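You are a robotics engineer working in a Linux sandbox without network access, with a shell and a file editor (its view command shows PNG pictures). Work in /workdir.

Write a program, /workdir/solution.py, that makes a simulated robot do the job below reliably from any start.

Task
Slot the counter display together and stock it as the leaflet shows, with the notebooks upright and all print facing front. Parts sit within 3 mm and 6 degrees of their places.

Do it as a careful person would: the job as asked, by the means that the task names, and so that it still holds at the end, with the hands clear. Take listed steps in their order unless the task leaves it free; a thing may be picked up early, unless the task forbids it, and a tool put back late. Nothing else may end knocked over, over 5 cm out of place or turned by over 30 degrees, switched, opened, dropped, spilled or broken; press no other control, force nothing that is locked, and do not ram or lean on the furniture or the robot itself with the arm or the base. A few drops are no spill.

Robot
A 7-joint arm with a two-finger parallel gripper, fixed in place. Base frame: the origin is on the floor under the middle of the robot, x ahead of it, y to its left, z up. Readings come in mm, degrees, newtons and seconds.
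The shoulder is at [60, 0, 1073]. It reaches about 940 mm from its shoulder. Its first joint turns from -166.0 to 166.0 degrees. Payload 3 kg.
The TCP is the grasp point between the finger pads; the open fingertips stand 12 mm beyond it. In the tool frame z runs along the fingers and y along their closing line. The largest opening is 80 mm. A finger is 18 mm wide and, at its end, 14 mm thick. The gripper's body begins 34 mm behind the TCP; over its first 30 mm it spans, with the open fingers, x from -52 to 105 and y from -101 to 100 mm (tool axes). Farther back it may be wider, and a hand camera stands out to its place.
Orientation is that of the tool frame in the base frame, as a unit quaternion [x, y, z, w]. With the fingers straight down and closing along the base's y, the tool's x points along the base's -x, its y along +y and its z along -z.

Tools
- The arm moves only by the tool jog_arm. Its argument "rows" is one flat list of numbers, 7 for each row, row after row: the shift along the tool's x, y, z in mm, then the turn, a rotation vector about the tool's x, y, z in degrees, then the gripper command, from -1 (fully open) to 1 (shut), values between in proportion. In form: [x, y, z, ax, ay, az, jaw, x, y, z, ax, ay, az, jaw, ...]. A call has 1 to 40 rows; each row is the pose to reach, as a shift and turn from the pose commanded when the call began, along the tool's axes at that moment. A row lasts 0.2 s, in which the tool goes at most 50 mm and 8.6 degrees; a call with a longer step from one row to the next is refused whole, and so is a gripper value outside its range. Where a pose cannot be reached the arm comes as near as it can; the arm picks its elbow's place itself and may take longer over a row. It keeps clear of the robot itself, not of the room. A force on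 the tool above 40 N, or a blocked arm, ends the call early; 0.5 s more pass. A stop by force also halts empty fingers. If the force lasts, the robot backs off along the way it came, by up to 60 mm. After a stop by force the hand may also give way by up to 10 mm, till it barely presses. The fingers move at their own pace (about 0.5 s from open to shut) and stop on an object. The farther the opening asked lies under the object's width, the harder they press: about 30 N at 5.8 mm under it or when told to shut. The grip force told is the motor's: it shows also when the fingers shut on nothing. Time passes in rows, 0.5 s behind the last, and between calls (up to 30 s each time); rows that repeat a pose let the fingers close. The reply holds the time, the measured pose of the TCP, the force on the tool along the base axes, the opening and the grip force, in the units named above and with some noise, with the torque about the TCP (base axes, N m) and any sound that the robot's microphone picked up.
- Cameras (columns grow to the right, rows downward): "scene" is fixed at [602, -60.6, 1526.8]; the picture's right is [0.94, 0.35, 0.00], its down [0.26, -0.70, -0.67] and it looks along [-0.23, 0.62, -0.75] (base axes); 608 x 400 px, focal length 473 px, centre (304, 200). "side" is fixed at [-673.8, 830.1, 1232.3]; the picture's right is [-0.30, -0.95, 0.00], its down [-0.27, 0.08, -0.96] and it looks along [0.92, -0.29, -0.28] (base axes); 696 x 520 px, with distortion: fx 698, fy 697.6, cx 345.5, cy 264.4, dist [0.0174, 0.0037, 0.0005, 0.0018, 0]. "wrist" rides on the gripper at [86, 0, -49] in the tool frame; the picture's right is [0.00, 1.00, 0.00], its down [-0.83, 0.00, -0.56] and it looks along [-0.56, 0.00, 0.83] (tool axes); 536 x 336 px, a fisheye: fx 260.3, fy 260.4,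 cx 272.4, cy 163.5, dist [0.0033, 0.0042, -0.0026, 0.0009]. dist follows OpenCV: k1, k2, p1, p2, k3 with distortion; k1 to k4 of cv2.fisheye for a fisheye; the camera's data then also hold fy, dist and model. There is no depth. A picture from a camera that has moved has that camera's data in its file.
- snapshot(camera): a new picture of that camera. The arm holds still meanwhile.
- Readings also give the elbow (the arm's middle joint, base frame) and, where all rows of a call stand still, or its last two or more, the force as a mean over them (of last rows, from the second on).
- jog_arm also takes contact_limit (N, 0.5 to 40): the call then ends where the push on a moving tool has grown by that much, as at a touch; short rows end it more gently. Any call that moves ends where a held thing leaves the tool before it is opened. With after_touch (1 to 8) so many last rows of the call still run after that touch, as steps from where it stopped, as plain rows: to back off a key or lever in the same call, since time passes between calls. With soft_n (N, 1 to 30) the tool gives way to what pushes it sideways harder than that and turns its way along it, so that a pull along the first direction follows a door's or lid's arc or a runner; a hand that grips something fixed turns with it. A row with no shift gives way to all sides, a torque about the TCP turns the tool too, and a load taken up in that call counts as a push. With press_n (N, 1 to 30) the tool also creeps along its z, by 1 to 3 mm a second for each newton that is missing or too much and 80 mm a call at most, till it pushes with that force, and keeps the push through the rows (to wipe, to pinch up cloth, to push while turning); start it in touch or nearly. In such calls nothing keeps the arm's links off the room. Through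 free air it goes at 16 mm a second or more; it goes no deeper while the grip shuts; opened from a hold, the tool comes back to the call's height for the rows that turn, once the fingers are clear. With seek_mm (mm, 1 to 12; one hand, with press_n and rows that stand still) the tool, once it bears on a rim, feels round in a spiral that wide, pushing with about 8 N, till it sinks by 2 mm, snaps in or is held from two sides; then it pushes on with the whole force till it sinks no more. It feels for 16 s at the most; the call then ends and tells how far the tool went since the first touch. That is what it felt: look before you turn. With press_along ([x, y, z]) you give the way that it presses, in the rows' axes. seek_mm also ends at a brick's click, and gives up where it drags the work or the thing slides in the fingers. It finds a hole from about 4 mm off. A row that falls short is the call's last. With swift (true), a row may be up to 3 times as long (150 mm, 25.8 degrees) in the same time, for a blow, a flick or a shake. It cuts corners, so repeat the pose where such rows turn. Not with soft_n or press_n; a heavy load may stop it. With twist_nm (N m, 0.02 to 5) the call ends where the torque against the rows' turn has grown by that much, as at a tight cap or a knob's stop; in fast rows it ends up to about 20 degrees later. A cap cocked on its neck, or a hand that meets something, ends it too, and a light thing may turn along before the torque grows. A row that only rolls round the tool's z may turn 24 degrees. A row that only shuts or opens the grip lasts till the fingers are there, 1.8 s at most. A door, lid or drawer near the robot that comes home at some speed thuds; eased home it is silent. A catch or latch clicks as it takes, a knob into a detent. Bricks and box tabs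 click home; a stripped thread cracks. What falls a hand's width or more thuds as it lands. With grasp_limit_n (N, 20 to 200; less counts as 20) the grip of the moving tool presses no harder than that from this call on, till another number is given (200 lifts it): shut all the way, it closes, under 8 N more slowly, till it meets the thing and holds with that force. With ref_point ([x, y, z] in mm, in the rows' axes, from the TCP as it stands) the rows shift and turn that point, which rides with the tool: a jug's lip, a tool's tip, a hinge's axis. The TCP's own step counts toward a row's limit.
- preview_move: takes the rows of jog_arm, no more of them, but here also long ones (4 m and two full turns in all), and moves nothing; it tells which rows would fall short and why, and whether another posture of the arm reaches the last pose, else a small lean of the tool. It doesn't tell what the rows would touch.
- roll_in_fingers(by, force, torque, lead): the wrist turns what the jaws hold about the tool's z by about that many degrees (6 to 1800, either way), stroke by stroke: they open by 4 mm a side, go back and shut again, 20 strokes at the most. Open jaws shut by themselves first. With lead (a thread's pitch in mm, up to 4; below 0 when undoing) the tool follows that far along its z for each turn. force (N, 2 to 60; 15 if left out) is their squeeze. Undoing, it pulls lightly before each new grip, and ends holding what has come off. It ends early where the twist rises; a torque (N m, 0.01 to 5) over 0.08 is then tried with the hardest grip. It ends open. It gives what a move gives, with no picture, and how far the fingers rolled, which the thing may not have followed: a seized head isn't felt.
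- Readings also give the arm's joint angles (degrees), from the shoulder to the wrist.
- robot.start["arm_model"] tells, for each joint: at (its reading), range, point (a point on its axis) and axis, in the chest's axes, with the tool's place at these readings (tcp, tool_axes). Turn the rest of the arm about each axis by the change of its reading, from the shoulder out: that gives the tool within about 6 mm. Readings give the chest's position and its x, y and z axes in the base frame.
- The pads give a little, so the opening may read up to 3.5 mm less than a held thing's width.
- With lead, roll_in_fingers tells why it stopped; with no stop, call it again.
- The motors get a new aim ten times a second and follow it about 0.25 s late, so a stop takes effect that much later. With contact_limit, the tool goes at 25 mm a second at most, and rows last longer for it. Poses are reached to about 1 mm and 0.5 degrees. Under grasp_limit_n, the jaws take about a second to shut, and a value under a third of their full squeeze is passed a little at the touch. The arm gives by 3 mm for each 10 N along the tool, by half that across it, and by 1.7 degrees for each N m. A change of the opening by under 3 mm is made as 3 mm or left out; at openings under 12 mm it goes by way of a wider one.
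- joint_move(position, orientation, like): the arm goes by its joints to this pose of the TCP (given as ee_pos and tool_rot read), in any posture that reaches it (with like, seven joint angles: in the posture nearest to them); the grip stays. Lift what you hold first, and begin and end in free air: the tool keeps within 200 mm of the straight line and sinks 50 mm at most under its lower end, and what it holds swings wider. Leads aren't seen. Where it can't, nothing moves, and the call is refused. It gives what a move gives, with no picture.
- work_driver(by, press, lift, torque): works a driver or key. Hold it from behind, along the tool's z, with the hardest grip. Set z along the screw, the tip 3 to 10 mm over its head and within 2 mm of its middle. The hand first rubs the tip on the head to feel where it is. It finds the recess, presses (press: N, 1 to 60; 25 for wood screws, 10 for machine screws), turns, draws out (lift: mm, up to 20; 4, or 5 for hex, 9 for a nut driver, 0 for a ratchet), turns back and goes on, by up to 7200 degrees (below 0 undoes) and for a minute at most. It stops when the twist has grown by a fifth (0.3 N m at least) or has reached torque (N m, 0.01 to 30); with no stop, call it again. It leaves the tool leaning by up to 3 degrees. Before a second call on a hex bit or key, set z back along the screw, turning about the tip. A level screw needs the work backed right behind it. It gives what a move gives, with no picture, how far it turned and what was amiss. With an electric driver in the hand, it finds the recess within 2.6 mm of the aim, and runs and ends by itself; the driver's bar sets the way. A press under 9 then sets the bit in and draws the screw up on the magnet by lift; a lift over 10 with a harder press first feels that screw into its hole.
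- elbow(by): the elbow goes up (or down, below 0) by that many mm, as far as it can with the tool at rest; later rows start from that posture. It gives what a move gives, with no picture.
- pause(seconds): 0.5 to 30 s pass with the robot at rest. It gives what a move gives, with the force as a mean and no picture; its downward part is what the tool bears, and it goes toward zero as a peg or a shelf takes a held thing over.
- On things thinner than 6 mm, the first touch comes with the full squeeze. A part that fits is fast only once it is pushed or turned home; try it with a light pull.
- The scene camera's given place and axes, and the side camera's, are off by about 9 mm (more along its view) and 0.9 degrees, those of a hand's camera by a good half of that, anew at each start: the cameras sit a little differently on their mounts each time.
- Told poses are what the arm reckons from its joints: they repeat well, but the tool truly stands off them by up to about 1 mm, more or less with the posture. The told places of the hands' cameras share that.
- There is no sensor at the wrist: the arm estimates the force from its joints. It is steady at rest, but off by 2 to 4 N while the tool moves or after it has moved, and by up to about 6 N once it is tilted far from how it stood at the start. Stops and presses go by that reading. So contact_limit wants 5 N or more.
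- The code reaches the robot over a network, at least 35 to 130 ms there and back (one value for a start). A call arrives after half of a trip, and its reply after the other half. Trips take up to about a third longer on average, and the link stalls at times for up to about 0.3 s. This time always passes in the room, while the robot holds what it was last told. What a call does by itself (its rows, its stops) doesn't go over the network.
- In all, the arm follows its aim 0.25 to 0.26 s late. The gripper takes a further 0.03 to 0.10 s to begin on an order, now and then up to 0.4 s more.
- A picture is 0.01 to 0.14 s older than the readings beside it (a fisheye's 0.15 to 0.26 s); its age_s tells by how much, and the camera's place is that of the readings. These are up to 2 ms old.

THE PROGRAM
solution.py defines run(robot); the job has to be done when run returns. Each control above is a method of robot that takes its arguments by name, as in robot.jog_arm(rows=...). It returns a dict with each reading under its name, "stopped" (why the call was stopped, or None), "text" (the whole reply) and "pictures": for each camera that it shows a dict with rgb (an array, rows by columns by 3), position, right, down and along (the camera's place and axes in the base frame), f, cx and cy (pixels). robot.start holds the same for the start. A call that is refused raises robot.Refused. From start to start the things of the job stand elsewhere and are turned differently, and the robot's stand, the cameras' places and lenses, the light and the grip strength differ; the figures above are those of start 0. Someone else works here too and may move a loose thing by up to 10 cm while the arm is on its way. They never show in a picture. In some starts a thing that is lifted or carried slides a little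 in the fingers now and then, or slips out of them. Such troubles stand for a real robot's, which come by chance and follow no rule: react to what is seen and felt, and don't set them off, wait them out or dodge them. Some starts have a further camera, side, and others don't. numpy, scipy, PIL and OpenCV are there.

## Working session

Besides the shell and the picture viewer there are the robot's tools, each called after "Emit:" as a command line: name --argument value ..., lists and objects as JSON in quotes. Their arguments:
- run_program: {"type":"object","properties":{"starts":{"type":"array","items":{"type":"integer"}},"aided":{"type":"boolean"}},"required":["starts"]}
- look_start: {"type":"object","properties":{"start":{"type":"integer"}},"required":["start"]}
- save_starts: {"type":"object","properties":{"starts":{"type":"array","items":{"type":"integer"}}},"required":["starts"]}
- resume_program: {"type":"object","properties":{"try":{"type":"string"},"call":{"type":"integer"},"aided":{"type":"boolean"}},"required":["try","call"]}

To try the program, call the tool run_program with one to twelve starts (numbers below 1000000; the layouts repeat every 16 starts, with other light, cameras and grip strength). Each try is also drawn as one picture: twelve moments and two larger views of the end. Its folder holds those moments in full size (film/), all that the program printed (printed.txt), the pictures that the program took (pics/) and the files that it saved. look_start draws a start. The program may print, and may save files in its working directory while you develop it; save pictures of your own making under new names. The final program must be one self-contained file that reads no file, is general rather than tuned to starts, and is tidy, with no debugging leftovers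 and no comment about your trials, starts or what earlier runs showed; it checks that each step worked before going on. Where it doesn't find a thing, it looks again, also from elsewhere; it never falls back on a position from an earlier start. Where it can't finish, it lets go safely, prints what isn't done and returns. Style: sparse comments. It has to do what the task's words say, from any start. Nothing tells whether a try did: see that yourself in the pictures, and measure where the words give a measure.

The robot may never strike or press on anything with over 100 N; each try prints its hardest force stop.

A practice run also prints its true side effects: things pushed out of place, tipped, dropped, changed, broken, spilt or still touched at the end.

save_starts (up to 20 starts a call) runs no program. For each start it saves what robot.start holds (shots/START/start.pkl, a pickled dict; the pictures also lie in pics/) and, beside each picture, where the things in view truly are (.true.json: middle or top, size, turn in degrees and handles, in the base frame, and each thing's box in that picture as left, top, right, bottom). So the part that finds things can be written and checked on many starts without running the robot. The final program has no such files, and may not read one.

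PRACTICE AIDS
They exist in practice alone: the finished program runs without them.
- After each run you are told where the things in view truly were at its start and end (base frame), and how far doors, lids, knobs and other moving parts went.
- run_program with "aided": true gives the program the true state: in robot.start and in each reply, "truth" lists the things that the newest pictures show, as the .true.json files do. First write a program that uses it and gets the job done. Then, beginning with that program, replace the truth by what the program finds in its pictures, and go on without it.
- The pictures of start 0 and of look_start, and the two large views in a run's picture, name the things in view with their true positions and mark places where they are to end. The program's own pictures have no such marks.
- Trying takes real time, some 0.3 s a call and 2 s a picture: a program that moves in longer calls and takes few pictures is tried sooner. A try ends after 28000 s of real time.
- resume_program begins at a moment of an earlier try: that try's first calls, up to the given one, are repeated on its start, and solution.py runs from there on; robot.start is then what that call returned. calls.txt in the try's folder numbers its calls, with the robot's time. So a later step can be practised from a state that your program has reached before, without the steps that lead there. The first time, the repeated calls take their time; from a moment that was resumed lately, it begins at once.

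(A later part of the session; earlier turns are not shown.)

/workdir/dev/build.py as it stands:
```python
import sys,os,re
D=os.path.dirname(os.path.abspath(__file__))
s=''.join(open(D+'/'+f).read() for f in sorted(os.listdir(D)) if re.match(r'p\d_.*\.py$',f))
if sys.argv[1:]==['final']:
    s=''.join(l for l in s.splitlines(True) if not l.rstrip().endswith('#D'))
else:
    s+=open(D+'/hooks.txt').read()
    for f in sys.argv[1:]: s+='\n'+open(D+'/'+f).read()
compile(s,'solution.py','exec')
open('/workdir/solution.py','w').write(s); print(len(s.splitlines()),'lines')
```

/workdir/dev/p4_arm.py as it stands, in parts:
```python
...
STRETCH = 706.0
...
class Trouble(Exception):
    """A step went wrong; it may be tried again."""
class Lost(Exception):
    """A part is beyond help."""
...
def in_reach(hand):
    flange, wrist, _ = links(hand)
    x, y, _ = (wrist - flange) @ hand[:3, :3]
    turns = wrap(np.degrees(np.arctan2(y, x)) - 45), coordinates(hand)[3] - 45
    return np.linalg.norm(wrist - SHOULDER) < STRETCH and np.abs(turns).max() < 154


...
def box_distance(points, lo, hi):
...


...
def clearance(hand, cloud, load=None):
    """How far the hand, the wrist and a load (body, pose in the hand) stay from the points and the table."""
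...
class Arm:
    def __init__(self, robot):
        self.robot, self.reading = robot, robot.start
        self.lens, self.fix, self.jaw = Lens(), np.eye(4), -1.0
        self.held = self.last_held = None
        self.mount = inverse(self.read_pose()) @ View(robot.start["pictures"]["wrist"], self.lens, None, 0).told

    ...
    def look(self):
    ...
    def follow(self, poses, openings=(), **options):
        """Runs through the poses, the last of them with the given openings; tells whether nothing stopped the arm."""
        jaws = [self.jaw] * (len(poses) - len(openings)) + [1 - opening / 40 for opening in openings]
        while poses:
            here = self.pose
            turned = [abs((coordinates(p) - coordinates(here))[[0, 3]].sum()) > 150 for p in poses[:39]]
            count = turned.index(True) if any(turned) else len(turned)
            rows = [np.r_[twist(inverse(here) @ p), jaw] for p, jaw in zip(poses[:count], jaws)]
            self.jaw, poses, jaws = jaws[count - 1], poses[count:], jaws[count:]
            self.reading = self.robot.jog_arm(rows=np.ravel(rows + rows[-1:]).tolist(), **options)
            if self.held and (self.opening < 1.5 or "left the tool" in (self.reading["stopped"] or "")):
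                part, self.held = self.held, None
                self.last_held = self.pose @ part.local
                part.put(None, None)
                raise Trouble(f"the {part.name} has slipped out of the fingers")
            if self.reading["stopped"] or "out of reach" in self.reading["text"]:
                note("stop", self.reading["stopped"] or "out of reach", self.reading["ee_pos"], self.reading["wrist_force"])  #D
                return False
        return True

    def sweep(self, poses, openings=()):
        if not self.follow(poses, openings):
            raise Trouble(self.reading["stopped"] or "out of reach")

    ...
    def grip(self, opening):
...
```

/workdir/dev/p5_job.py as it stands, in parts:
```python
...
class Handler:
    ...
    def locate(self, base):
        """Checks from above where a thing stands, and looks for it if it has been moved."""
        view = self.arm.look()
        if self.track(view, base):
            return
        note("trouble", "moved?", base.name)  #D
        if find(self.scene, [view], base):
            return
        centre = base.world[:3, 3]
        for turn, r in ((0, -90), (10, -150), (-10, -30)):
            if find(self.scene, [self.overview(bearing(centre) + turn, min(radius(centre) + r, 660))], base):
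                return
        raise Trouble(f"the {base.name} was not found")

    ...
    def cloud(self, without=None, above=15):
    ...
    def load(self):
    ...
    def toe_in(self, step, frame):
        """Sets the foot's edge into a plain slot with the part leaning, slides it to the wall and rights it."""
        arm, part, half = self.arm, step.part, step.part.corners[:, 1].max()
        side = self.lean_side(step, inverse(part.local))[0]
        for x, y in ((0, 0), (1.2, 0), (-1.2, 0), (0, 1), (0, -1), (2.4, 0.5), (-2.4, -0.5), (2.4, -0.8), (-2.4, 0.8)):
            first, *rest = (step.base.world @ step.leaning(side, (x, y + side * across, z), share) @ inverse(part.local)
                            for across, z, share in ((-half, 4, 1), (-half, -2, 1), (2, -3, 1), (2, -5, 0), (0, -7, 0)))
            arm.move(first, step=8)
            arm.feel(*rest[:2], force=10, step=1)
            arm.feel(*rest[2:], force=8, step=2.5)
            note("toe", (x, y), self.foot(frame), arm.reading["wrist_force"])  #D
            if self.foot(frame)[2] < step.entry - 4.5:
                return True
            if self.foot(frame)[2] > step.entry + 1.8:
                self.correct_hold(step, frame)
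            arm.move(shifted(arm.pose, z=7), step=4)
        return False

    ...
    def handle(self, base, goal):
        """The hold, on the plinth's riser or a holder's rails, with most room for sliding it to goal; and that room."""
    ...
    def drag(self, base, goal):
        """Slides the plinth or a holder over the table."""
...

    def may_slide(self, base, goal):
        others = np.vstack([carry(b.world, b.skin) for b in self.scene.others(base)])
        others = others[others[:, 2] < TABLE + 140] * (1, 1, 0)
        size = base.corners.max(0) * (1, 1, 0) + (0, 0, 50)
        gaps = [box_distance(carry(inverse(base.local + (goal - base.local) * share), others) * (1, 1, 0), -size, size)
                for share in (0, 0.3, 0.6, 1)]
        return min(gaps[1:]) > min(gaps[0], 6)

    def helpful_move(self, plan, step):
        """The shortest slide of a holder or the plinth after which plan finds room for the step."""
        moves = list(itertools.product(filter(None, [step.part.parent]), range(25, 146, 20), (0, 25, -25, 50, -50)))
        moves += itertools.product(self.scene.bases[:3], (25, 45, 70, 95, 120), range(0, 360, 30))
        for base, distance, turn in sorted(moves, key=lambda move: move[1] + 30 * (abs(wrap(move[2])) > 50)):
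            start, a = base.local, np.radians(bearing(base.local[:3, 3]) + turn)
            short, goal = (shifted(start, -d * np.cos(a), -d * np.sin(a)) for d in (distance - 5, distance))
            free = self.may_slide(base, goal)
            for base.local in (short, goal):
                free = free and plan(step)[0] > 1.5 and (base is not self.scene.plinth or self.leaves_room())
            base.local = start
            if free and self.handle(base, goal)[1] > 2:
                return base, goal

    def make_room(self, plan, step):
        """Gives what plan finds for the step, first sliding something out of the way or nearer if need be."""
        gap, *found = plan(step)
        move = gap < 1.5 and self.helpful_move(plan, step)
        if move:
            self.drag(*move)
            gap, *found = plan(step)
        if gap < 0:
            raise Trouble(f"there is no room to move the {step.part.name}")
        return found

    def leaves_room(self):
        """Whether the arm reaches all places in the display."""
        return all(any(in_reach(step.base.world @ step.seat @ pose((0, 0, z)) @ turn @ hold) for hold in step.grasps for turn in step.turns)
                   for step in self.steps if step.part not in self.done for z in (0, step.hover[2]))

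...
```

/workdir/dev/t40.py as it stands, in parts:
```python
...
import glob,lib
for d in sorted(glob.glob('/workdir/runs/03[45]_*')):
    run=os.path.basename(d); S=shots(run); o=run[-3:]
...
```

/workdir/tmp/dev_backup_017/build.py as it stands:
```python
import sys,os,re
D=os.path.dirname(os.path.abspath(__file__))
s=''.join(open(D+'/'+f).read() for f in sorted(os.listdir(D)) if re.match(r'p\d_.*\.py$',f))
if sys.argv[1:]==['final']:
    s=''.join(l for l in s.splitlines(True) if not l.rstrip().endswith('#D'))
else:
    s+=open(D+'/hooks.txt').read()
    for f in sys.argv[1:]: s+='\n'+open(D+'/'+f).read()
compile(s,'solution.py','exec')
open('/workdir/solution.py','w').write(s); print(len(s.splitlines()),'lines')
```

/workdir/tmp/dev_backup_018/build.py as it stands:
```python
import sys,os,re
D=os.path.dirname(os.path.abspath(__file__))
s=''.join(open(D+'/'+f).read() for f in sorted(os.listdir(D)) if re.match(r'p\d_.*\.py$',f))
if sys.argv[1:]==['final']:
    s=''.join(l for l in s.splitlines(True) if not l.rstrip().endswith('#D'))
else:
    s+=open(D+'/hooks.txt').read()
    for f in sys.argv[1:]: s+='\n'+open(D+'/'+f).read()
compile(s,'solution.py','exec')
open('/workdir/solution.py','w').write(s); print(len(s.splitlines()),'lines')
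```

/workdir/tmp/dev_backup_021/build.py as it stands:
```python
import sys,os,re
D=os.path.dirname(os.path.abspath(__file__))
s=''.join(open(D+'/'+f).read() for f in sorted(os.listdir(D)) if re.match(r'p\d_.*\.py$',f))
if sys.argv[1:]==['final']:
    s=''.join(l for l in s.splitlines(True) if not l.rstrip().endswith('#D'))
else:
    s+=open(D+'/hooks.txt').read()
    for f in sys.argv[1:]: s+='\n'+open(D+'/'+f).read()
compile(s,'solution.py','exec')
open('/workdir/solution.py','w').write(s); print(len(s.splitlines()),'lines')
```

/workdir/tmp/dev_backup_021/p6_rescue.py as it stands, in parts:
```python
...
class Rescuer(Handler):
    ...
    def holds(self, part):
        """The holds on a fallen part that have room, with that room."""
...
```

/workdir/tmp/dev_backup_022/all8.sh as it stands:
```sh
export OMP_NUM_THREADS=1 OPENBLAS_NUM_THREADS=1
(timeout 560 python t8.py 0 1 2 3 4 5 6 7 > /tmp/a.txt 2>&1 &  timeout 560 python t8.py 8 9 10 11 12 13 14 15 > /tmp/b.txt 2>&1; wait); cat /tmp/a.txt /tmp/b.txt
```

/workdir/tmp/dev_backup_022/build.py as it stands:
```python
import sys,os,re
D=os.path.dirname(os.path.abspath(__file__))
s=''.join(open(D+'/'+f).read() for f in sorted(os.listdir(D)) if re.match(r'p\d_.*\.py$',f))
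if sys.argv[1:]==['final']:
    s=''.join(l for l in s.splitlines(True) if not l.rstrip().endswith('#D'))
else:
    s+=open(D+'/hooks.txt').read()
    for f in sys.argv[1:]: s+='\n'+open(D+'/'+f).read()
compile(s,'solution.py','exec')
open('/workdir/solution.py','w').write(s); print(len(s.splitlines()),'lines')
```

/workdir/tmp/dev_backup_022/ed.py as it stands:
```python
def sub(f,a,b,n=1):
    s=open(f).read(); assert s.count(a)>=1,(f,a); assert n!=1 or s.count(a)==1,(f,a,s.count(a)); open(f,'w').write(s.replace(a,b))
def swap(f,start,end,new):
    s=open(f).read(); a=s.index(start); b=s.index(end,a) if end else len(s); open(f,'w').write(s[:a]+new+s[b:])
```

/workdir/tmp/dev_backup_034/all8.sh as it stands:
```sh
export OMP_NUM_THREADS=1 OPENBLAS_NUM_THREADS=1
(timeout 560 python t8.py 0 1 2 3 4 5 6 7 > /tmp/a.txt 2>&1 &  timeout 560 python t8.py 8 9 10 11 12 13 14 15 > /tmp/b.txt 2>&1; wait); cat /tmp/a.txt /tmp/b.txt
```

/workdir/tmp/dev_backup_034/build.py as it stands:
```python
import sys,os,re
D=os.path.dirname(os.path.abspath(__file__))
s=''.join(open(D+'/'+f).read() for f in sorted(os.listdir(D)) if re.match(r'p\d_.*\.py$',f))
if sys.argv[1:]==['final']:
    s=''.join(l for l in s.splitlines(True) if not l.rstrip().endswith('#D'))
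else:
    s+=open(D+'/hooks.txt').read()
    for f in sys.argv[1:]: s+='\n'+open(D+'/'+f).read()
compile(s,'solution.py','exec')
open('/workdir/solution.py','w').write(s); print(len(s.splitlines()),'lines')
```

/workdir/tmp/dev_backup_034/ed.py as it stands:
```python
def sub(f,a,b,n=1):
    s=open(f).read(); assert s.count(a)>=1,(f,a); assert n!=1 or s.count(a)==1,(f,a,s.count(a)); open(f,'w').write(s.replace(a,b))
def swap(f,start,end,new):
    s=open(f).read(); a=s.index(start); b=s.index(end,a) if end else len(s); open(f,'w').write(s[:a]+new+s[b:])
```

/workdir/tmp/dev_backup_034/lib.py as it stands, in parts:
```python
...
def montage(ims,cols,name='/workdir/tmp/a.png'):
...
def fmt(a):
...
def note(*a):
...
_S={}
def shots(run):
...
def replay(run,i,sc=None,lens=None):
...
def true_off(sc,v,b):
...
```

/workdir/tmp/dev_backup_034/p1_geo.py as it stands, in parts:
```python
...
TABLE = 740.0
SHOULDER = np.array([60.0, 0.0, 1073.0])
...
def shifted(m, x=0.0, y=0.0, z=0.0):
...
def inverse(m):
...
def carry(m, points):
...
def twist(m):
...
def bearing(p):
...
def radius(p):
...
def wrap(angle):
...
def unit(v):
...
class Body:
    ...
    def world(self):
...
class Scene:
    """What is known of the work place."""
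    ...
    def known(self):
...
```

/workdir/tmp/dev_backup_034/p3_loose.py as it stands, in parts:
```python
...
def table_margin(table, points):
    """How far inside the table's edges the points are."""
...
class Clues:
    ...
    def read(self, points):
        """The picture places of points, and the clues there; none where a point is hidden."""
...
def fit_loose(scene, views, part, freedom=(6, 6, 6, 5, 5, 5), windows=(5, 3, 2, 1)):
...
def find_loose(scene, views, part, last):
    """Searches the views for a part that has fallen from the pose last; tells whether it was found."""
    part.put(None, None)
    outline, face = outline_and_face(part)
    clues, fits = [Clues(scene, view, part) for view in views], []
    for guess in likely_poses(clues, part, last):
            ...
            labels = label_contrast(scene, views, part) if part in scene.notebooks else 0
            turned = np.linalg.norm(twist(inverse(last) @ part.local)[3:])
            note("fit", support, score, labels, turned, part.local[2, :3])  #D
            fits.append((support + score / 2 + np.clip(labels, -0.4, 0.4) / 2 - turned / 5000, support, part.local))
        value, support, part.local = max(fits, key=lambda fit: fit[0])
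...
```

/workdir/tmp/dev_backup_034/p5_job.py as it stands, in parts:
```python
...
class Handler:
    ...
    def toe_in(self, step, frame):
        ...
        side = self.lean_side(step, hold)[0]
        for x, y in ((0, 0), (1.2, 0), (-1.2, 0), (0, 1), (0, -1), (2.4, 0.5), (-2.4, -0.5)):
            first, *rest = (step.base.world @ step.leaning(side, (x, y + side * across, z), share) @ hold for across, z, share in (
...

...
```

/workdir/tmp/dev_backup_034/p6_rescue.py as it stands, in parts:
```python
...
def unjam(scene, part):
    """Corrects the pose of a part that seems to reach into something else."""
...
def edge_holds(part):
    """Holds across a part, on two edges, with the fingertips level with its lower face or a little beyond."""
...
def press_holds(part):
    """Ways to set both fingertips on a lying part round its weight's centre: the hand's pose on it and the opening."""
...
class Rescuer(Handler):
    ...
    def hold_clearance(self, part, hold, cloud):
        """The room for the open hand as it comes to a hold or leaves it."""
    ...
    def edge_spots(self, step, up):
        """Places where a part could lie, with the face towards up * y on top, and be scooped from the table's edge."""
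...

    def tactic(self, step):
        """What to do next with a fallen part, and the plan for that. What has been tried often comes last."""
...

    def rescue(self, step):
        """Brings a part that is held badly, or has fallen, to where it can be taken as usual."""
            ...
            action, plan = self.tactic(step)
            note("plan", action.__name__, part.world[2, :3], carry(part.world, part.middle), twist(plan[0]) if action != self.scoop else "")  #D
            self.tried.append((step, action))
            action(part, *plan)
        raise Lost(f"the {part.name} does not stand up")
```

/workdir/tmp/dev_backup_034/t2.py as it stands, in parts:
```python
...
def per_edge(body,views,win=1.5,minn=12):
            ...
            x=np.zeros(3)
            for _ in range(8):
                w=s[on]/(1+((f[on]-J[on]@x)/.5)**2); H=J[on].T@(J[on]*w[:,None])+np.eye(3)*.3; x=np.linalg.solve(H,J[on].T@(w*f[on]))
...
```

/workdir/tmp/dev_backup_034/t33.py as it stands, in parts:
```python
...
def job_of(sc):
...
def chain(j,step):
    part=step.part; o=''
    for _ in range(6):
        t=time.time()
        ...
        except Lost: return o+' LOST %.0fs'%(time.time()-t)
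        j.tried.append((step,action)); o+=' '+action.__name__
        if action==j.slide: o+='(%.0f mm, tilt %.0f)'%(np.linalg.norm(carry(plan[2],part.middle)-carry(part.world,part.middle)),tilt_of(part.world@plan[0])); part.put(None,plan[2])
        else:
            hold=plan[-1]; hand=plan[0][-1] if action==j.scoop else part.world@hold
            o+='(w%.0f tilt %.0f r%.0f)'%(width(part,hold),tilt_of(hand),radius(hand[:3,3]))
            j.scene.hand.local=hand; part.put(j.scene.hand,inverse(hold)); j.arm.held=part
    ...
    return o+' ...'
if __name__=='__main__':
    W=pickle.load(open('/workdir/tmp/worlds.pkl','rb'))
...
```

```bash
cd /workdir/dev; python - <<'EOF'
import pickle,glob
f=glob.glob('/workdir/shots/*/start.pkl')[0]
s=pickle.load(open(f,'rb'))
am=s['arm_model']
print({k:v for k,v in am.items() if k!='joints'} if isinstance(am,dict) else type(am))
for j in am['joints']: print(j)
EOF
grep -h "^scoop" ../runs/0[23]*/notes.txt | cut -c1-150 | sort -u | head -30
```

```text
{'at': [6.81, -8.39, -11.73, 139.64, -2.27, 48.59, -3.3], 'range': [[-164.0, 164.0], [-99.0, 99.0], [-164.0, 164.0], [6.0, 174.0], [-164.0, 164.0], [-33.0, 179.0], [-209.0, 119.0]], 'point': [[60.0, 0.0, 0.0], [60.0, 0.0, 0.0], [14.2, -5.5, 312.6], [95.6, -12.6, 324.4], [437.3, -35.6, 132.3], [437.3, -35.6, 132.3], [525.2, -40.7, 25.3]], 'axis': [[0.0, 0.0, 1.0], [-0.1186, 0.9929, 0.0], [-0.1449, -0.0173, 0.9893], [0.0836, 0.9961, 0.0297], [0.7488, -0.0432, -0.6614], [0.0575, 0.9983, 0.0], [0.0001, 0.0, -1.0]], 'slides': [False, False, False, False, False, False, False], 'tcp': [525.2, -40.7, -74.7], 'tool_axes': [[-1.0, -0.0001, -0.0001], [-0.0001, 1.0, 0.0], [0.0001, 0.0, -1.0]]}
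scoop [14.30 28.40 -0.90 128.50 78.20 13.30 -17.50] [276.00 54.00 1312.00] [277.18 37.58 1314.55] 545.62
scoop [19.80 24.40 -9.20 135.40 89.90 16.70 -30.20] [257.10 57.10 1327.00] [260.79 25.29 1329.85] 495.77
scoop [35.40 26.10 -30.70 138.20 109.90 34.40 -49.30] [250.20 82.90 1326.00] [256.89 16.45 1333.56] 488.23
scoop [46.10 21.80 -8.10 166.00 -9.80 -31.50 -86.10] [201.90 131.00 1336.10] [201.01 131.49 1337.11] 387.55
scoop [53.30 14.40 10.80 151.00 -129.30 12.90 55.90] [141.00 135.00 1359.00] [133.41 148.37 1355.00] 370.88
scoop [55.50 23.10 -18.70 165.60 -17.20 -32.60 -78.50] [193.10 145.80 1333.00] [201.18 133.13 1336.20] 387.31
scoop [64.60 32.30 36.00 130.60 -97.40 43.50 45.70] [113.10 224.20 1304.10] [21.02 210.26 1320.38] 530.84
scoop [67.00 31.70 29.80 128.30 -88.70 34.40 36.40] [111.00 224.90 1303.90] [30.29 215.93 1316.76] 538.61
scoop [68.10 31.40 28.70 128.20 -88.10 33.80 36.30] [108.00 225.00 1305.10] [30.34 215.77 1316.91] 539.42
scoop [73.00 30.00 27.50 129.90 -94.50 39.40 46.20] [87.90 222.90 1310.10] [20.31 211.24 1319.44] 532.30
scoop [74.60 29.90 22.00 128.30 -85.20 30.80 35.80] [89.10 223.90 1308.90] [29.70 216.03 1316.60] 538.69
scoop [75.10 29.30 25.30 130.30 -94.60 38.40 46.50] [82.00 222.10 1311.90] [20.49 210.53 1320.08] 530.89
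scoop [76.80 29.10 18.30 127.90 -76.90 27.10 27.90] [86.10 222.00 1311.00] [33.20 215.67 1317.33] 543.82
scoop [77.10 29.70 24.50 128.90 -77.50 30.90 32.60] [76.20 224.10 1310.00] [9.61 208.71 1319.63] 531.66
scoop [77.40 28.80 17.50 128.10 -76.70 26.30 27.90] [84.10 221.00 1312.00] [33.75 215.48 1317.56] 543.82
scoop [77.80 29.20 18.60 128.40 -84.40 29.10 35.90] [81.10 222.80 1311.10] [30.24 215.70 1316.96] 538.27
scoop [77.90 29.30 24.70 129.60 -77.50 31.30 34.20] [72.10 222.00 1312.00] [6.62 205.98 1321.30] 528.90
scoop [78.30 29.20 16.40 127.80 -76.60 25.90 27.90] [82.80 223.10 1310.10] [34.21 217.12 1316.15] 542.71
scoop [80.70 28.70 15.40 128.40 -83.90 27.60 35.60] [73.90 222.00 1311.90] [30.75 215.86 1316.88] 539.12
scoop [83.60 27.80 16.50 130.10 -92.40 34.70 46.80] [61.00 219.10 1316.10] [20.57 210.55 1320.07] 531.80
scoop [91.30 27.10 8.70 129.90 -89.60 31.30 46.60] [43.00 216.00 1317.00] [19.84 210.92 1319.64] 532.56
scoop [92.50 27.40 9.00 129.30 -70.20 25.20 30.80] [36.90 216.90 1315.90] [8.73 209.30 1318.95] 533.77Traceback (most recent call last):
  File "<stdin>", line 6, in <module>
KeyError: 'joints'
```

```bash
cd /workdir/dev; cat > t41.py <<'EOF'
from lib import *
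import glob,lib
for d in sorted(glob.glob('/workdir/runs/03[45]_*')):
    run=os.path.basename(d); L=open(d+'/notes.txt').read().split('\n'); shot=None; name=None
    for l in L:
        w=l.split()
        if not w: continue
        if w[0]=='look': shot=int(w[1])
        if w[0]=='close':
            sc,v=replay(run,shot); part=[p for p in sc.parts if p.parent is None and p.local is not None][0]
            m=part.local; o=[]
            for sh in ((0,0),(25,0),(0,25),(-18,-18)):
                part.local=shifted(m,*sh); s=fit_loose(sc,[v],part,np.full(6,2.0),(4,2,1)); o.append(s)
                if sh==(0,0): dd=carry(part.local,part.middle)-carry(m,part.middle)
            part.local=m
            print(run[-3:],shot,part.name,w[1],fmt(o),'fit moved',fmt(dd),'true',fmt(true_off(sc,v,part)))
    lib._S.clear()
EOF
python t41.py
```

```text
105 33 low cross board 0.93 [0.94 0.05 0.05 0.07] fit moved [0.35 -0.30 0.17] true [-0.75 -0.00 -0.02]
105 39 low cross board 0.29 [0.94 0.07 0.07 0.08] fit moved [0.40 0.07 0.64] true [-0.08 0.51 -0.00]
105 45 low cross board 0.80 [0.95 0.04 0.06 0.09] fit moved [0.05 -0.11 0.60] true [-0.11 0.33 -0.00]
105 51 low cross board 0.31 [0.60 0.05 0.05 0.09] fit moved [-0.37 0.53 0.70] true [-0.54 0.42 -0.00]
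105 57 low cross board 0.45 [0.58 0.04 0.02 0.09] fit moved [-0.32 0.51 0.41] true [-0.27 0.15 -0.00]
105 64 low cross board 0.86 [0.87 0.05 0.05 0.08] fit moved [-0.37 -0.13 0.38] true [-0.09 -0.00 -0.00]
105 75 medium cross board 0.94 [0.94 0.17 0.21 0.09] fit moved [0.39 0.00 0.10] true [-0.52 0.19 -0.46]
105 81 medium cross board 0.85 [0.85 0.14 0.23 0.08] fit moved [0.02 0.01 0.24] true [0.15 0.37 -0.52]
105 88 medium cross board 0.46 [0.63 0.04 0.06 0.15] fit moved [0.28 0.46 0.35] true [0.13 0.15 -0.00]
105 95 medium cross board 0.87 [0.91 0.12 0.05 0.04] fit moved [-0.55 -0.05 0.42] true [-0.51 0.22 0.00]
113 73 header 0.46 [0.80 0.33 0.14 0.21] fit moved [1.67 -0.76 0.46] true [2.97 -1.69 -0.32]
113 83 header 0.26 [0.61 0.28 0.16 0.19] fit moved [1.19 0.94 0.24] true [1.05 -0.76 -0.19]
113 89 header 0.35 [0.63 0.30 0.16 0.18] fit moved [1.76 0.56 -0.46] true [1.78 -0.84 -0.45]
113 95 header 0.85 [0.83 0.36 0.03 0.06] fit moved [-0.24 0.47 0.06] true [1.51 -1.08 -0.22]
113 102 header 0.53 [0.85 0.06 0.17 0.38] fit moved [0.17 0.54 0.47] true [1.62 -0.14 -0.46]
116 21 side board 0.70 [0.90 0.32 0.31 0.18] fit moved [-0.51 0.01 0.00] true [0.09 -0.97 -0.91]
116 27 side board 0.26 [0.92 0.30 0.36 0.12] fit moved [-0.64 -0.36 0.19] true [0.31 -0.97 -0.97]
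116 33 side board 0.27 [0.92 0.27 0.32 0.12] fit moved [-0.51 -0.54 0.27] true [0.36 -0.84 -0.65]
116 39 side board 0.87 [0.91 0.36 0.39 0.08] fit moved [-0.29 -0.03 -0.56] true [-0.35 -0.92 -0.68]
116 45 side board 0.79 [0.92 0.36 0.39 0.04] fit moved [-0.42 -0.07 -0.15] true [-0.02 -1.09 -1.19]
116 52 side board 0.71 [0.83 0.30 0.26 0.40] fit moved [-0.53 0.01 0.12] true [-0.56 -1.05 -0.00]
116 58 side board 0.12 [0.83 0.28 0.26 0.41] fit moved [-0.54 0.38 0.53] true [-0.61 -0.78 -0.00]
116 64 side board 0.17 [0.84 0.29 0.26 0.39] fit moved [-0.67 0.38 0.35] true [-0.54 -0.71 -0.00]
116 70 side board 0.80 [0.81 0.38 0.31 0.43] fit moved [0.02 -0.02 0.58] true [-0.67 -0.71 -0.00]
116 77 side board 0.81 [0.94 0.40 0.33 0.50] fit moved [0.28 -0.16 0.47] true [-0.43 -0.82 -0.00]
116 84 side board 0.58 [0.86 0.33 0.31 0.50] fit moved [0.03 -0.63 0.24] true [0.01 -1.10 -0.00]
116 153 header 0.09 [0.39 0.30 0.21 0.20] fit moved [1.26 -0.87 0.56] true [1.94 -2.76 -5.85]
116 159 header 0.06 [0.53 0.34 0.24 0.24] fit moved [1.66 -1.11 0.80] true [1.96 -2.51 -5.84]
118 65 blue notebook 0.48 [0.86 0.08 0.13 0.19] fit moved [-0.96 2.10 -2.38] true [0.34 0.42 -0.71]
118 72 blue notebook 0.33 [0.70 0.04 0.07 0.46] fit moved [3.32 3.01 -0.12] true [-0.00 0.18 -0.30]
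118 78 blue notebook 0.59 [0.71 0.04 0.04 0.48] fit moved [1.70 1.56 -1.13] true [0.38 0.13 -0.30]
120 48 green notebook 0.64 [0.85 0.35 0.33 0.13] fit moved [-1.87 1.45 -0.24] true [-1.65 -0.51 0.14]
120 54 green notebook 0.77 [0.92 0.38 0.37 0.11] fit moved [-0.80 0.48 0.40] true [-1.49 -0.74 -0.71]
120 63 green notebook 0.79 [0.96 0.18 0.18 0.11] fit moved [-0.86 0.34 -1.63] true [-1.55 -0.43 -1.23]
120 103 header 0.62 [0.70 0.21 0.26 0.41] fit moved [0.69 0.29 0.03] true [-0.89 0.46 -0.44]
120 109 header 0.05 [0.69 0.28 0.29 0.34] fit moved [4.16 0.30 -0.19] true [3.56 -0.81 -0.29]
120 115 header 0.08 [0.69 0.28 0.28 0.19] fit moved [2.88 -0.90 -0.60] true [2.09 -2.27 -0.38]
121 37 low cross board 0.34 [0.96 0.09 0.18 0.06] fit moved [-0.78 -0.05 -0.11] true [-1.20 -0.26 -0.68]
121 43 low cross board 0.63 [0.95 0.09 0.03 0.07] fit moved [-0.40 -0.42 0.34] true [-1.11 -0.44 -0.33]
121 50 low cross board 0.42 [0.94 0.05 0.08 0.06] fit moved [-0.29 0.67 0.70] true [-0.22 -0.93 -0.00]
121 57 low cross board 0.87 [0.88 0.02 0.01 0.05] fit moved [-0.69 0.60 0.46] true [-0.73 -0.24 -0.00]
123 29 low cross board 0.51 [0.92 0.30 0.09 0.09] fit moved [-0.24 0.43 0.44] true [0.20 0.64 0.41]
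123 35 low cross board 0.53 [0.89 0.07 0.09 0.10] fit moved [-0.64 0.34 0.24] true [0.44 1.08 -0.00]
123 42 low cross board 0.80 [0.85 0.06 0.05 0.04] fit moved [0.06 0.07 0.10] true [0.46 1.09 -0.00]
123 49 low cross board 0.88 [0.95 0.14 0.07 0.82] fit moved [-0.55 0.07 0.27] true [-0.09 0.57 -0.00]
```

```bash
cd /workdir/dev; python - <<'EOF'
from ed import *
f='p5_job.py'
sub(f,'((-half, 4, 1), (-half, -2, 1), (2, -3, 1), (2, -5, 0), (0, -7, 0))','((-half, 4, 1), (-half, -2, 1), (4, -2.5, 1), (2, -5, 0), (1, -7, 0))')
sub(f,', (2.4, 0.5), (-2.4, -0.5), (2.4, -0.8), (-2.4, 0.8)):',', (2.4, 0.5), (-2.4, -0.5)):')
f='p6_rescue.py'
sub(f,'''        view = self.arm.look()
        support = fit_loose(self.scene, [view], part, np.zeros(6), (1.5,))
        note("close", support)  #D
        if support < 0.4 and''','''        view, believed = self.arm.look(), part.local
        support = fit_loose(self.scene, [view], part, np.full(6, 2.0), (4, 2, 1))
        part.local = believed
        note("close", support)  #D
        if support < 0.5 and''')
f='p4_arm.py'
sub(f,'''    return np.linalg.norm(wrist - SHOULDER) < STRETCH and np.abs(turns).max() < 154''','''    outward = np.degrees(np.arcsin(hand[:2, 2] @ unit((flange - SHOULDER)[:2])))  # the wrist bends back only a little
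    return np.linalg.norm(wrist - SHOULDER) < STRETCH and np.abs(turns).max() < 154 and radius(flange) > 190 + 6 * outward''')
sub(f,'''            if self.held and (self.opening < 1.5 or "left the tool" in (self.reading["stopped"] or "")):
''','''            stopped = self.reading["stopped"]
            if self.held and "left the tool" in (stopped or ""):
                self.grip(0)
            if self.held and self.opening < 1.5:
''')
sub(f,'''            if self.reading["stopped"] or "out of reach" in self.reading["text"]:
                note("stop", self.reading["stopped"] or "out of reach",''','''            if stopped or "out of reach" in self.reading["text"]:
                note("stop", stopped or "out of reach",''')
sub(f,'''            raise Trouble(self.reading["stopped"] or "out of reach")''','''            raise Trouble(self.reading["stopped"] or "the arm fell short")''')
EOF
cat > t42.py <<'EOF'
# worlds from the ends of runs: t42.py RUN... -> /workdir/tmp/worlds2.pkl
from lib import *
import lib,pickle; lib.DEBUG=False
try: W=pickle.load(open('/workdir/tmp/worlds2.pkl','rb'))
except Exception: W={}
for run in sys.argv[1:]:
    S=shots(run); sc,v=replay(run,len(S)-1); sc.table=S[-1]['table']; B=sc.bases+sc.parts
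    part=[p for p in sc.parts if p.parent is None][0]
    if part.local is None:
        views=[replay(run,j,Scene(),v.lens)[1] for j in range(len(S)-4,len(S))]
        print(find_loose(sc,views,part,S[-1]['last_held']))
    print(run,part.name,part.local[2,:3],true_off(sc,v,part))
    W[run[-3:]]=dict(state=[(B.index(b.parent) if b.parent else None,b.local,b.rest) for b in B],part=B.index(part),table=sc.table,done=S[-1]['done'])
pickle.dump(W,open('/workdir/tmp/worlds2.pkl','wb'))
EOF
python t42.py 035_start117 035_start119 035_start121 035_start122 035_start118 035_start115
```

```text
035_start117 header [-0.    0.98 -0.22] [ 0.22 -0.08  1.12]
035_start119 header [-0.   -0.96  0.28] [-96.96 140.07  55.54]
035_start121 red notebook [-0.  1.  0.] [-2.5  -0.91 -0.05]
035_start122 header [-0.01 -1.   -0.04] [-0.23 -0.14 -0.85]
035_start118 header [ 0.    0.94 -0.35] [-716.23 -375.35 -785.73]
035_start115 header [-0.    0.99 -0.17] [-386.16 -895.45 -748.21]
```

```bash
cd /workdir/dev; cat > t43.py <<'EOF'
from t33 import *
W2=pickle.load(open('/workdir/tmp/worlds2.pkl','rb'))
def world2(k):
    w=W2[k]; sc=Scene(); B=sc.bases+sc.parts
    for b,(p,l,r) in zip(B,w['state']): b.parent=None if p is None else B[p]; b.local=l; b.rest=r
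    sc.table=w['table']; j=job_of(sc); part=B[w['part']]; j.done=[B[i] for i in w['done']]
    return j,[s for s in j.steps if s.part is part][0]
def topview(j,extra=()):
    sc=j.scene; E=inverse(sc.table[0]); im=np.full((450,800,3),255,np.uint8)
    P=lambda p:(carry(E,p)[...,:2]*(-.55,.55)+(400,330)).astype(np.int32)
    lo,hi=sc.table[1:]; cv2.polylines(im,[P(carry(sc.table[0],[(lo[0],lo[1],0),(hi[0],lo[1],0),(hi[0],0,0),(lo[0],0,0)]))],True,(0,0,0))
    for b in sc.known():
        for s in b.solids: cv2.polylines(im,[cv2.convexHull(P(carry(b.world,s.corners)))],True,(0,0,255) if b.parent is None and b not in sc.bases else (120,80,0))
    for b,m in extra:
        for s in b.solids: cv2.polylines(im,[cv2.convexHull(P(carry(m,s.corners)))],True,(0,180,0))
    for r in (400,700): cv2.circle(im,tuple(P(SHOULDER)),int(r*.55),(200,200,200))
    return im
if __name__=='__main__':
    ims=[]
    for k in sys.argv[1:]:
        j,step=world2(k); part=step.part; up=np.sign(part.world[2,1]); cloud=j.cloud(part,0)
        t=time.time(); sp=j.edge_spots(step,up); print(k,'spots',len(sp),'%.1fs'%(time.time()-t))
        print(' edge holds',[round(j.hold_clearance(part,h,cloud),1) for h in edge_holds(part)])
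        print(' press',len(press_holds(part)),[round(clearance(part.world@h,cloud),1) for h,o in press_holds(part)][:12])
        for f in (j.regrasp_plan,j.slide_plan):
            t=time.time(); r=f(step); print(' ',f.__name__,bool(r),'%.1fs'%(time.time()-t))
        ims.append(topview(j,[(part,m) for m in sp[:3]]))
    montage(ims,2)
EOF
python t43.py 117 121 122
```

```text
117 spots 0 0.0s
 edge holds [np.float64(-40.3), np.float64(-13.3), np.float64(-40.3), np.float64(-13.3), np.float64(-40.3), np.float64(-13.4), np.float64(-40.3), np.float64(-13.4), np.float64(-40.4), np.float64(-13.5), np.float64(-40.4), np.float64(-13.5), np.float64(-40.5), np.float64(-13.6), np.float64(-40.5), np.float64(-13.6), np.float64(-40.6), np.float64(-13.6), np.float64(-40.6), np.float64(-13.6), np.float64(-40.6), np.float64(-13.7), np.float64(-40.6), np.float64(-13.7), np.float64(-40.7), np.float64(-13.8), np.float64(-40.7), np.float64(-13.8), np.float64(-40.8), np.float64(-13.9), np.float64(-40.8), np.float64(-13.9), np.float64(-40.9), np.float64(-13.9), np.float64(-40.9), np.float64(-13.9), np.float64(-40.9), np.float64(-14.0), np.float64(-40.9), np.float64(-14.0), np.float64(-41.0), np.float64(-14.1), np.float64(-41.0), np.float64(-14.1), np.float64(-41.1), np.float64(-14.2), np.float64(-41.1), np.float64(-14.2), np.float64(-41.2), np.float64(-14.2), np.float64(-41.2), np.float64(-14.2)]
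 press 384 [np.float64(49.4), np.float64(49.4), np.float64(40.5), np.float64(40.5), np.float64(33.4), np.float64(33.4), np.float64(46.8), np.float64(51.8), np.float64(46.8), np.float64(51.8), np.float64(37.8), np.float64(43.1)]
  regrasp_plan False 0.1s
  slide_plan False 23.1s
121 spots 5 1.0s
 edge holds []
 press 120 [np.float64(-16.8), np.float64(21.5), np.float64(-16.1), np.float64(-16.1), np.float64(-16.8), np.float64(21.5), np.float64(-7.7), np.float64(-16.8), np.float64(24.5), np.float64(20.7), np.float64(-16.1), np.float64(-16.1)]
  regrasp_plan False 0.0s
  slide_plan False 2.8s
122 spots 2 0.2s
 edge holds [-99, -99, -99, -99, -99, -99, -99, -99, -99, -99, -99, -99, -99, -99, -99, -99, -99, -99, -99, -99, -99, -99, -99, -99, -99, -99, -99, -99, -99, -99, -99, -99, -99, -99, -99, -99, -99, -99, -99, -99, -99, -99, -99, -99, -99, -99, -99, -99, -99, -99, -99, -99]
 press 420 [np.float64(17.8), np.float64(17.8), np.float64(17.8), np.float64(17.8), np.float64(17.8), np.float64(17.8), np.float64(28.1), np.float64(7.4), np.float64(28.1), np.float64(7.4), np.float64(28.1), np.float64(7.4)]
  regrasp_plan False 0.1s
  slide_plan False 6.4s
```

View /workdir/tmp/a.png

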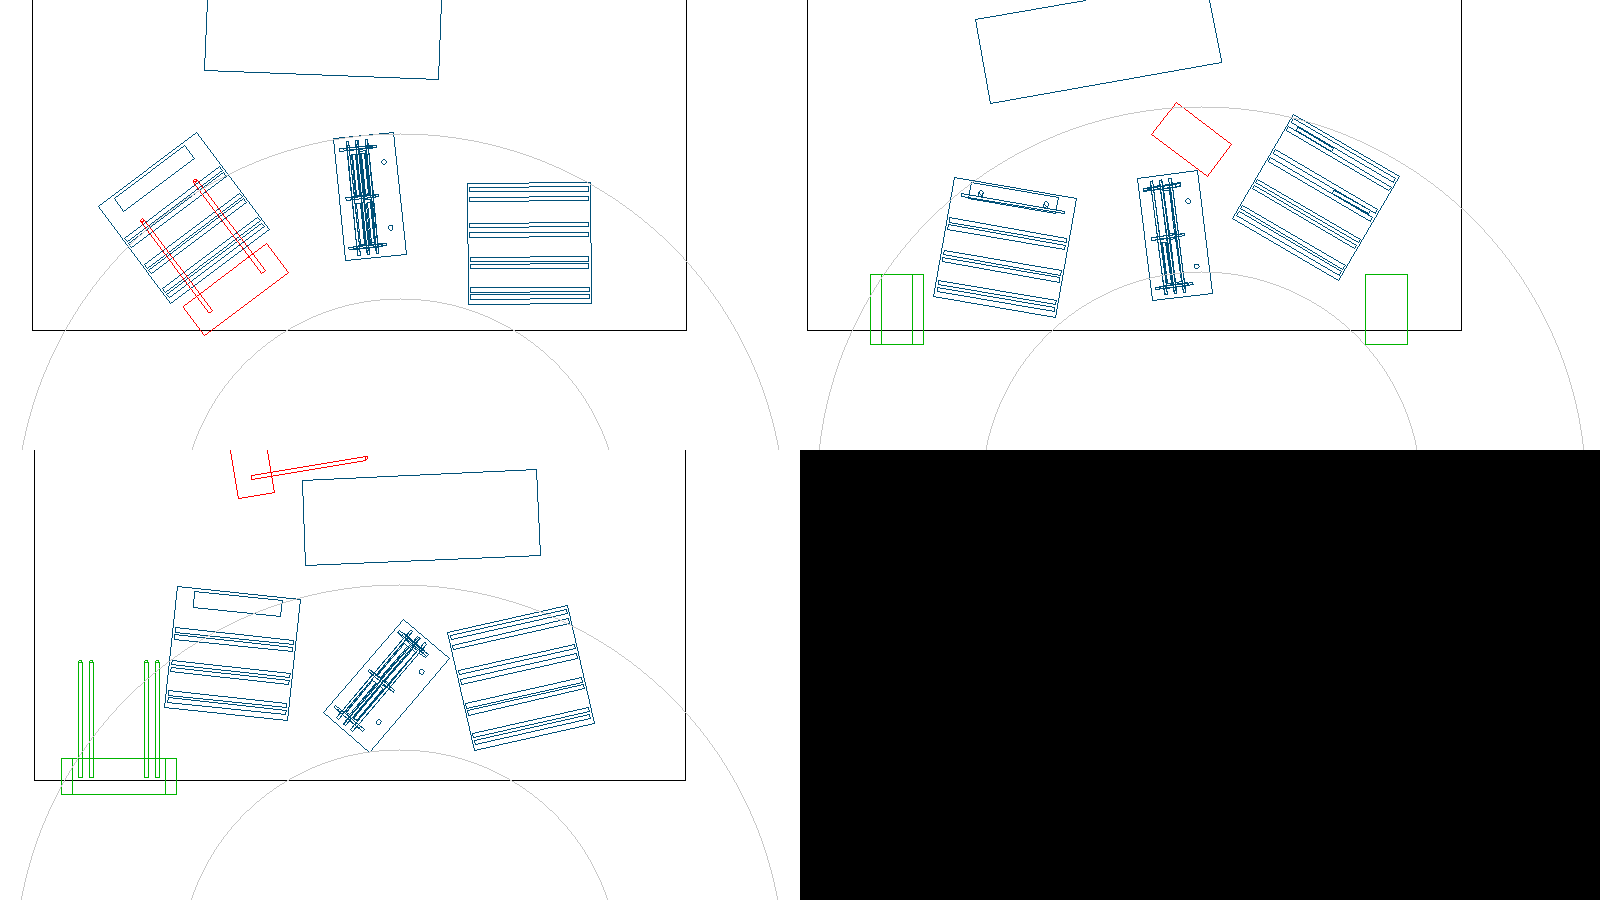

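```bash
cd /workdir/dev; cat t8.py | head -40; python - <<'EOF'
from ed import *
f='p5_job.py'
swap(f,'    def may_slide(self, base, goal):','    def leaves_room(self):','''    def may_slide(self, base, goal):
        others = np.vstack([carry(b.world, b.skin) for b in self.scene.others(base)])
        others = others[others[:, 2] < TABLE + 140] * (1, 1, 0)
        size = base.corners.max(0) * (1, 1, 0) + (0, 0, 50)
        gaps = [box_distance(carry(inverse(base.local + (goal - base.local) * share), others) * (1, 1, 0), -size, size)
                for share in (0, 0.3, 0.6, 1)]
        return min(gaps[1:]) > min(gaps[0], 6) and table_margin(self.scene.table, goal[:3, 3]) > 50

    def helpful_move(self, moves, works):
        """The first of the slides (thing, distance, turn from the way to the robot) after which works() holds."""
        for base, distance, turn in moves:
            start, a = base.local, np.radians(bearing(base.local[:3, 3]) + turn)
            short, goal = (shifted(start, -d * np.cos(a), -d * np.sin(a)) for d in (distance - 5, distance))
            free = self.may_slide(base, goal)
            for base.local in (short, goal):
                free = free and (base is not self.scene.plinth or self.leaves_room()) and works()
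            base.local = start
            if free and self.handle(base, goal)[1] > 2:
                return base, goal

    def make_room(self, plan, step):
        """Gives what plan finds for the step, first sliding something out of the way or nearer if need be."""
        moves = list(itertools.product(filter(None, [step.part.parent]), range(25, 146, 20), (0, 25, -25, 50, -50)))
        moves += itertools.product(self.scene.bases[:3], (25, 45, 70, 95, 120), range(0, 360, 30))
        moves.sort(key=lambda move: move[1] + 30 * (abs(wrap(move[2])) > 50))
        gap, *found = plan(step)
        move = gap < 1.5 and self.helpful_move(moves, lambda: plan(step)[0] > 1.5)
        if move:
            self.drag(*move)
            gap, *found = plan(step)
        if gap < 0:
            raise Trouble(f"there is no room to move the {step.part.name}")
        return found

''')
f='p6_rescue.py'
swap(f,'    def tactic(self, step):','    def rescue(self, step):','''    def direct_tactic(self, step):
        """What to do next with a fallen part, and the plan for that. What has been tried often comes last."""
        planners = {self.scoop: self.scoop_plan, self.regrasp: self.regrasp_plan, self.slide: self.slide_plan}
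        for action in sorted(planners, key=lambda action: self.tried.count((step, action)) // 3):
            plan = planners[action](step)
            if plan:
                return action, (step.part, *plan)

    def tactic(self, step):
        """Like direct_tactic, but it may first take sliding the plinth or a holder out of the way."""
        unjam(self.scene, step.part)
        tactic = self.direct_tactic(step)
        if tactic:
            return tactic
        moves = [(base, distance, turn) for distance in (70, 130) for base in self.scene.bases[:3] for turn in range(0, 360, 45)]
        move = self.helpful_move(moves, lambda: self.direct_tactic(step))
        if move:
            return self.drag, move
        raise Lost(f"the {step.part.name} has fallen where the fingers cannot take it")

''')
sub(f,'twist(plan[0]) if action != self.scoop else "")','twist(plan[1]) if action != self.scoop else "")')
sub(f,'action(part, *plan)','action(*plan)')
f='p3_loose.py'
sub(f,'''            turned = np.linalg.norm(twist(inverse(last) @ part.local)[3:])
''','''            turned = np.linalg.norm(twist(inverse(last) @ part.local)[3:])
            sunk = max(TABLE - 6 - carry(part.local, part.corners)[:, 2].min(), 0)
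''')
sub(f,'- turned / 5000, support','- turned / 5000 - sunk / 40, support')
f='t33.py'
sub(f,"""        j.tried.append((step,action)); o+=' '+action.__name__
""","""        j.tried.append((step,action)); o+=' '+action.__name__
        if action==j.drag:
            o+='(%s %.0f) %.0fs;'%(plan[0].name,np.linalg.norm(plan[0].local-plan[1]),time.time()-t); plan[0].local=plan[1]; continue
        plan=plan[1:]
""")
sub(f,'range(6)','range(8)')
EOF
cat > t44.py <<'EOF'
from t43 import *
for k in sys.argv[1:]:
    j,step=world2(k); print(k,step.part.name,chain(j,step),flush=True)
EOF
export OMP_NUM_THREADS=1; (timeout 550 python t44.py 121 122 & timeout 550 python t44.py 117; wait)
```

```text
# offline feasibility of the plan on the sixteen layouts (no leaflet)
from lib import *
import json,lib
class R: pass
def plan(J):
    sc=J.scene; out=[]; mr=J.make_room
    def drag(h,g): out.append('DRAG:%s%d'%(h.name[:4],np.linalg.norm((g-h.local)[:3,3]))); J.dragged.setdefault(h,h.local); h.local=g
    def transfer(st):
        h,=mr(J.choose,st); k=[i for i,g in enumerate(st.grasps) if g is h][0]; gap=J.choose(st)[0]
        if k or gap<2 : out.append('%s#%d(%d)'%(st.part.name[:4],k,gap))
        st.part.put(st.base,st.seat)
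    def draw_out(st):
        h,g=mr(J.choose_pull,st); out.append('pull%d'%g[0,3]); st.part.put(st.part.parent,g)
    J.drag,J.transfer,J.draw_out=drag,transfer,draw_out; J.is_seated=lambda s:True; J.retry=lambda f,*a:f(*a)
    for st in J.steps:
        try: J.install(st)
        except Trouble as e: out.append('!!'+str(e)); st.part.put(st.base,st.seat); J.done.append(st.part)
    J.put_holders_back()
    return ' '.join(out)
def job(s):
    r=R(); r.start=pickle.load(open(f'/workdir/shots/{s}/start.pkl','rb'))
    J=Job(r); sc=J.scene
    for c in r.start['pictures']: set_truth(sc,json.load(open(f'/workdir/shots/{s}/pics/000_{c}.true.json'))['things'])
    sc.header.local=sc.header.local@pose(turn=(1,0,0))
    return J
lib.DEBUG=False
if __name__=='__main__':
  for s in map(int,sys.argv[1:]):
    t=time.time(); print(s,plan(job(s)),'%.0fs'%(time.time()-t),flush=True)
121 red notebook  drag(book holder 130) 82s; slide(60 mm, tilt 0) 4s; slide(362 mm, tilt 0) 3s; scoop(w8 tilt 24 r383)->groove tilt 0 0s; READY book holder
122 header  LOST 175s
117 header  drag(book holder 70) 384s; slide(40 mm, tilt 13) 3s; regrasp(w66 tilt 0 r512)->flat tilt 0 1s; scoop(w4 tilt 24 r525)->groove tilt 0 0s; READY board holder
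```

```bash
cd /workdir/dev; python - <<'EOF'
from ed import *
sub('t8.py',"J.is_seated=lambda s:True;","J.confirm=lambda s:True;")
sub('t8.py',"    sc.header.local=sc.header","    sc.table=TB[s%16] if s%16 in TB else None\n    sc.header.local=sc.header")
sub('t8.py',"class R: pass","""class R: pass
try: TB=pickle.load(open('/workdir/tmp/tables16.pkl','rb'))
except Exception:
    import glob
    TB={}
    for d in glob.glob('/workdir/runs/03[45]_*'):
        k=int(d.split('start')[1])%16
        if k not in TB: TB[k]=pickle.load(open(d+'/shots.pkl','rb'))[-1]['table']
    pickle.dump(TB,open('/workdir/tmp/tables16.pkl','wb'))""")
EOF
python -c "
import t8; print(sorted(t8.TB))"; sh all8.sh
```

```text
[0, 1, 2, 3, 4, 5, 6, 7, 8, 9, 10, 11, 12, 13, 14, 15]
0 DRAG:plin24 low #1(3) DRAG:boar45 pull-85 tall#5(11) DRAG:boar25 DRAG:boar68 25s
1 side#1(9) pull85 tall#4(12) 6s
2 DRAG:book25 side#2(10) pull85 tall#8(5) DRAG:boar44 head#2(13) DRAG:boar44 11s
3 DRAG:plin24 low #1(3) DRAG:boar44 pull-85 tall#5(11) gree#1(7) DRAG:book45 blac#1(13) DRAG:boar45 DRAG:boar87 DRAG:book45 21s
4 DRAG:boar25 pull85 tall#4(10) 10s
5 low #1(3) pull85 tall#4(11) DRAG:boar24 11s
6 DRAG:plin25 pull85 tall#4(12) DRAG:boar84 DRAG:boar84 13s
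7 side#1(9) DRAG:boar44 pull85 tall#4(12) DRAG:boar44 21s
8 side#1(9) DRAG:boar45 pull85 tall#4(12) DRAG:boar24 head#2(13) DRAG:boar37 39s
9 DRAG:boar65 pull85 tall#4(10) DRAG:boar65 31s
10 DRAG:boar84 pull85 tall#4(10) DRAG:boar84 57s
11 DRAG:plin70 pull85 tall#4(12) DRAG:book45 DRAG:boar24 DRAG:book45 34s
12 DRAG:plin95 DRAG:boar64 pull85 tall#8(5) gree#1(7) blac#1(13) DRAG:boar64 44s
13 side#2(4) DRAG:boar45 pull85 tall#4(12) blac#1(13) DRAG:boar85 DRAG:boar50 39s
14 DRAG:boar45 pull85 tall#4(11) DRAG:boar45 16s
15 pull85 tall#4(12) DRAG:boar64 head#2(13) DRAG:boar64 9s
```

```bash
cd /workdir/dev; sed -i 's/X_CHANCE, X_HEADER = 0.1, 1.0/X_CHANCE, X_HEADER = 0.28, 0.3/' x4.txt; sed -i 's/^LOUD = .*/LOUD = ("=====", "end", "stop!")/' hooks.txt; python build.py x4.txt; mkdir -p ../tmp/dev_backup_038; cp *.py *.txt ../tmp/dev_backup_038/
```

```text
2376 lines
```

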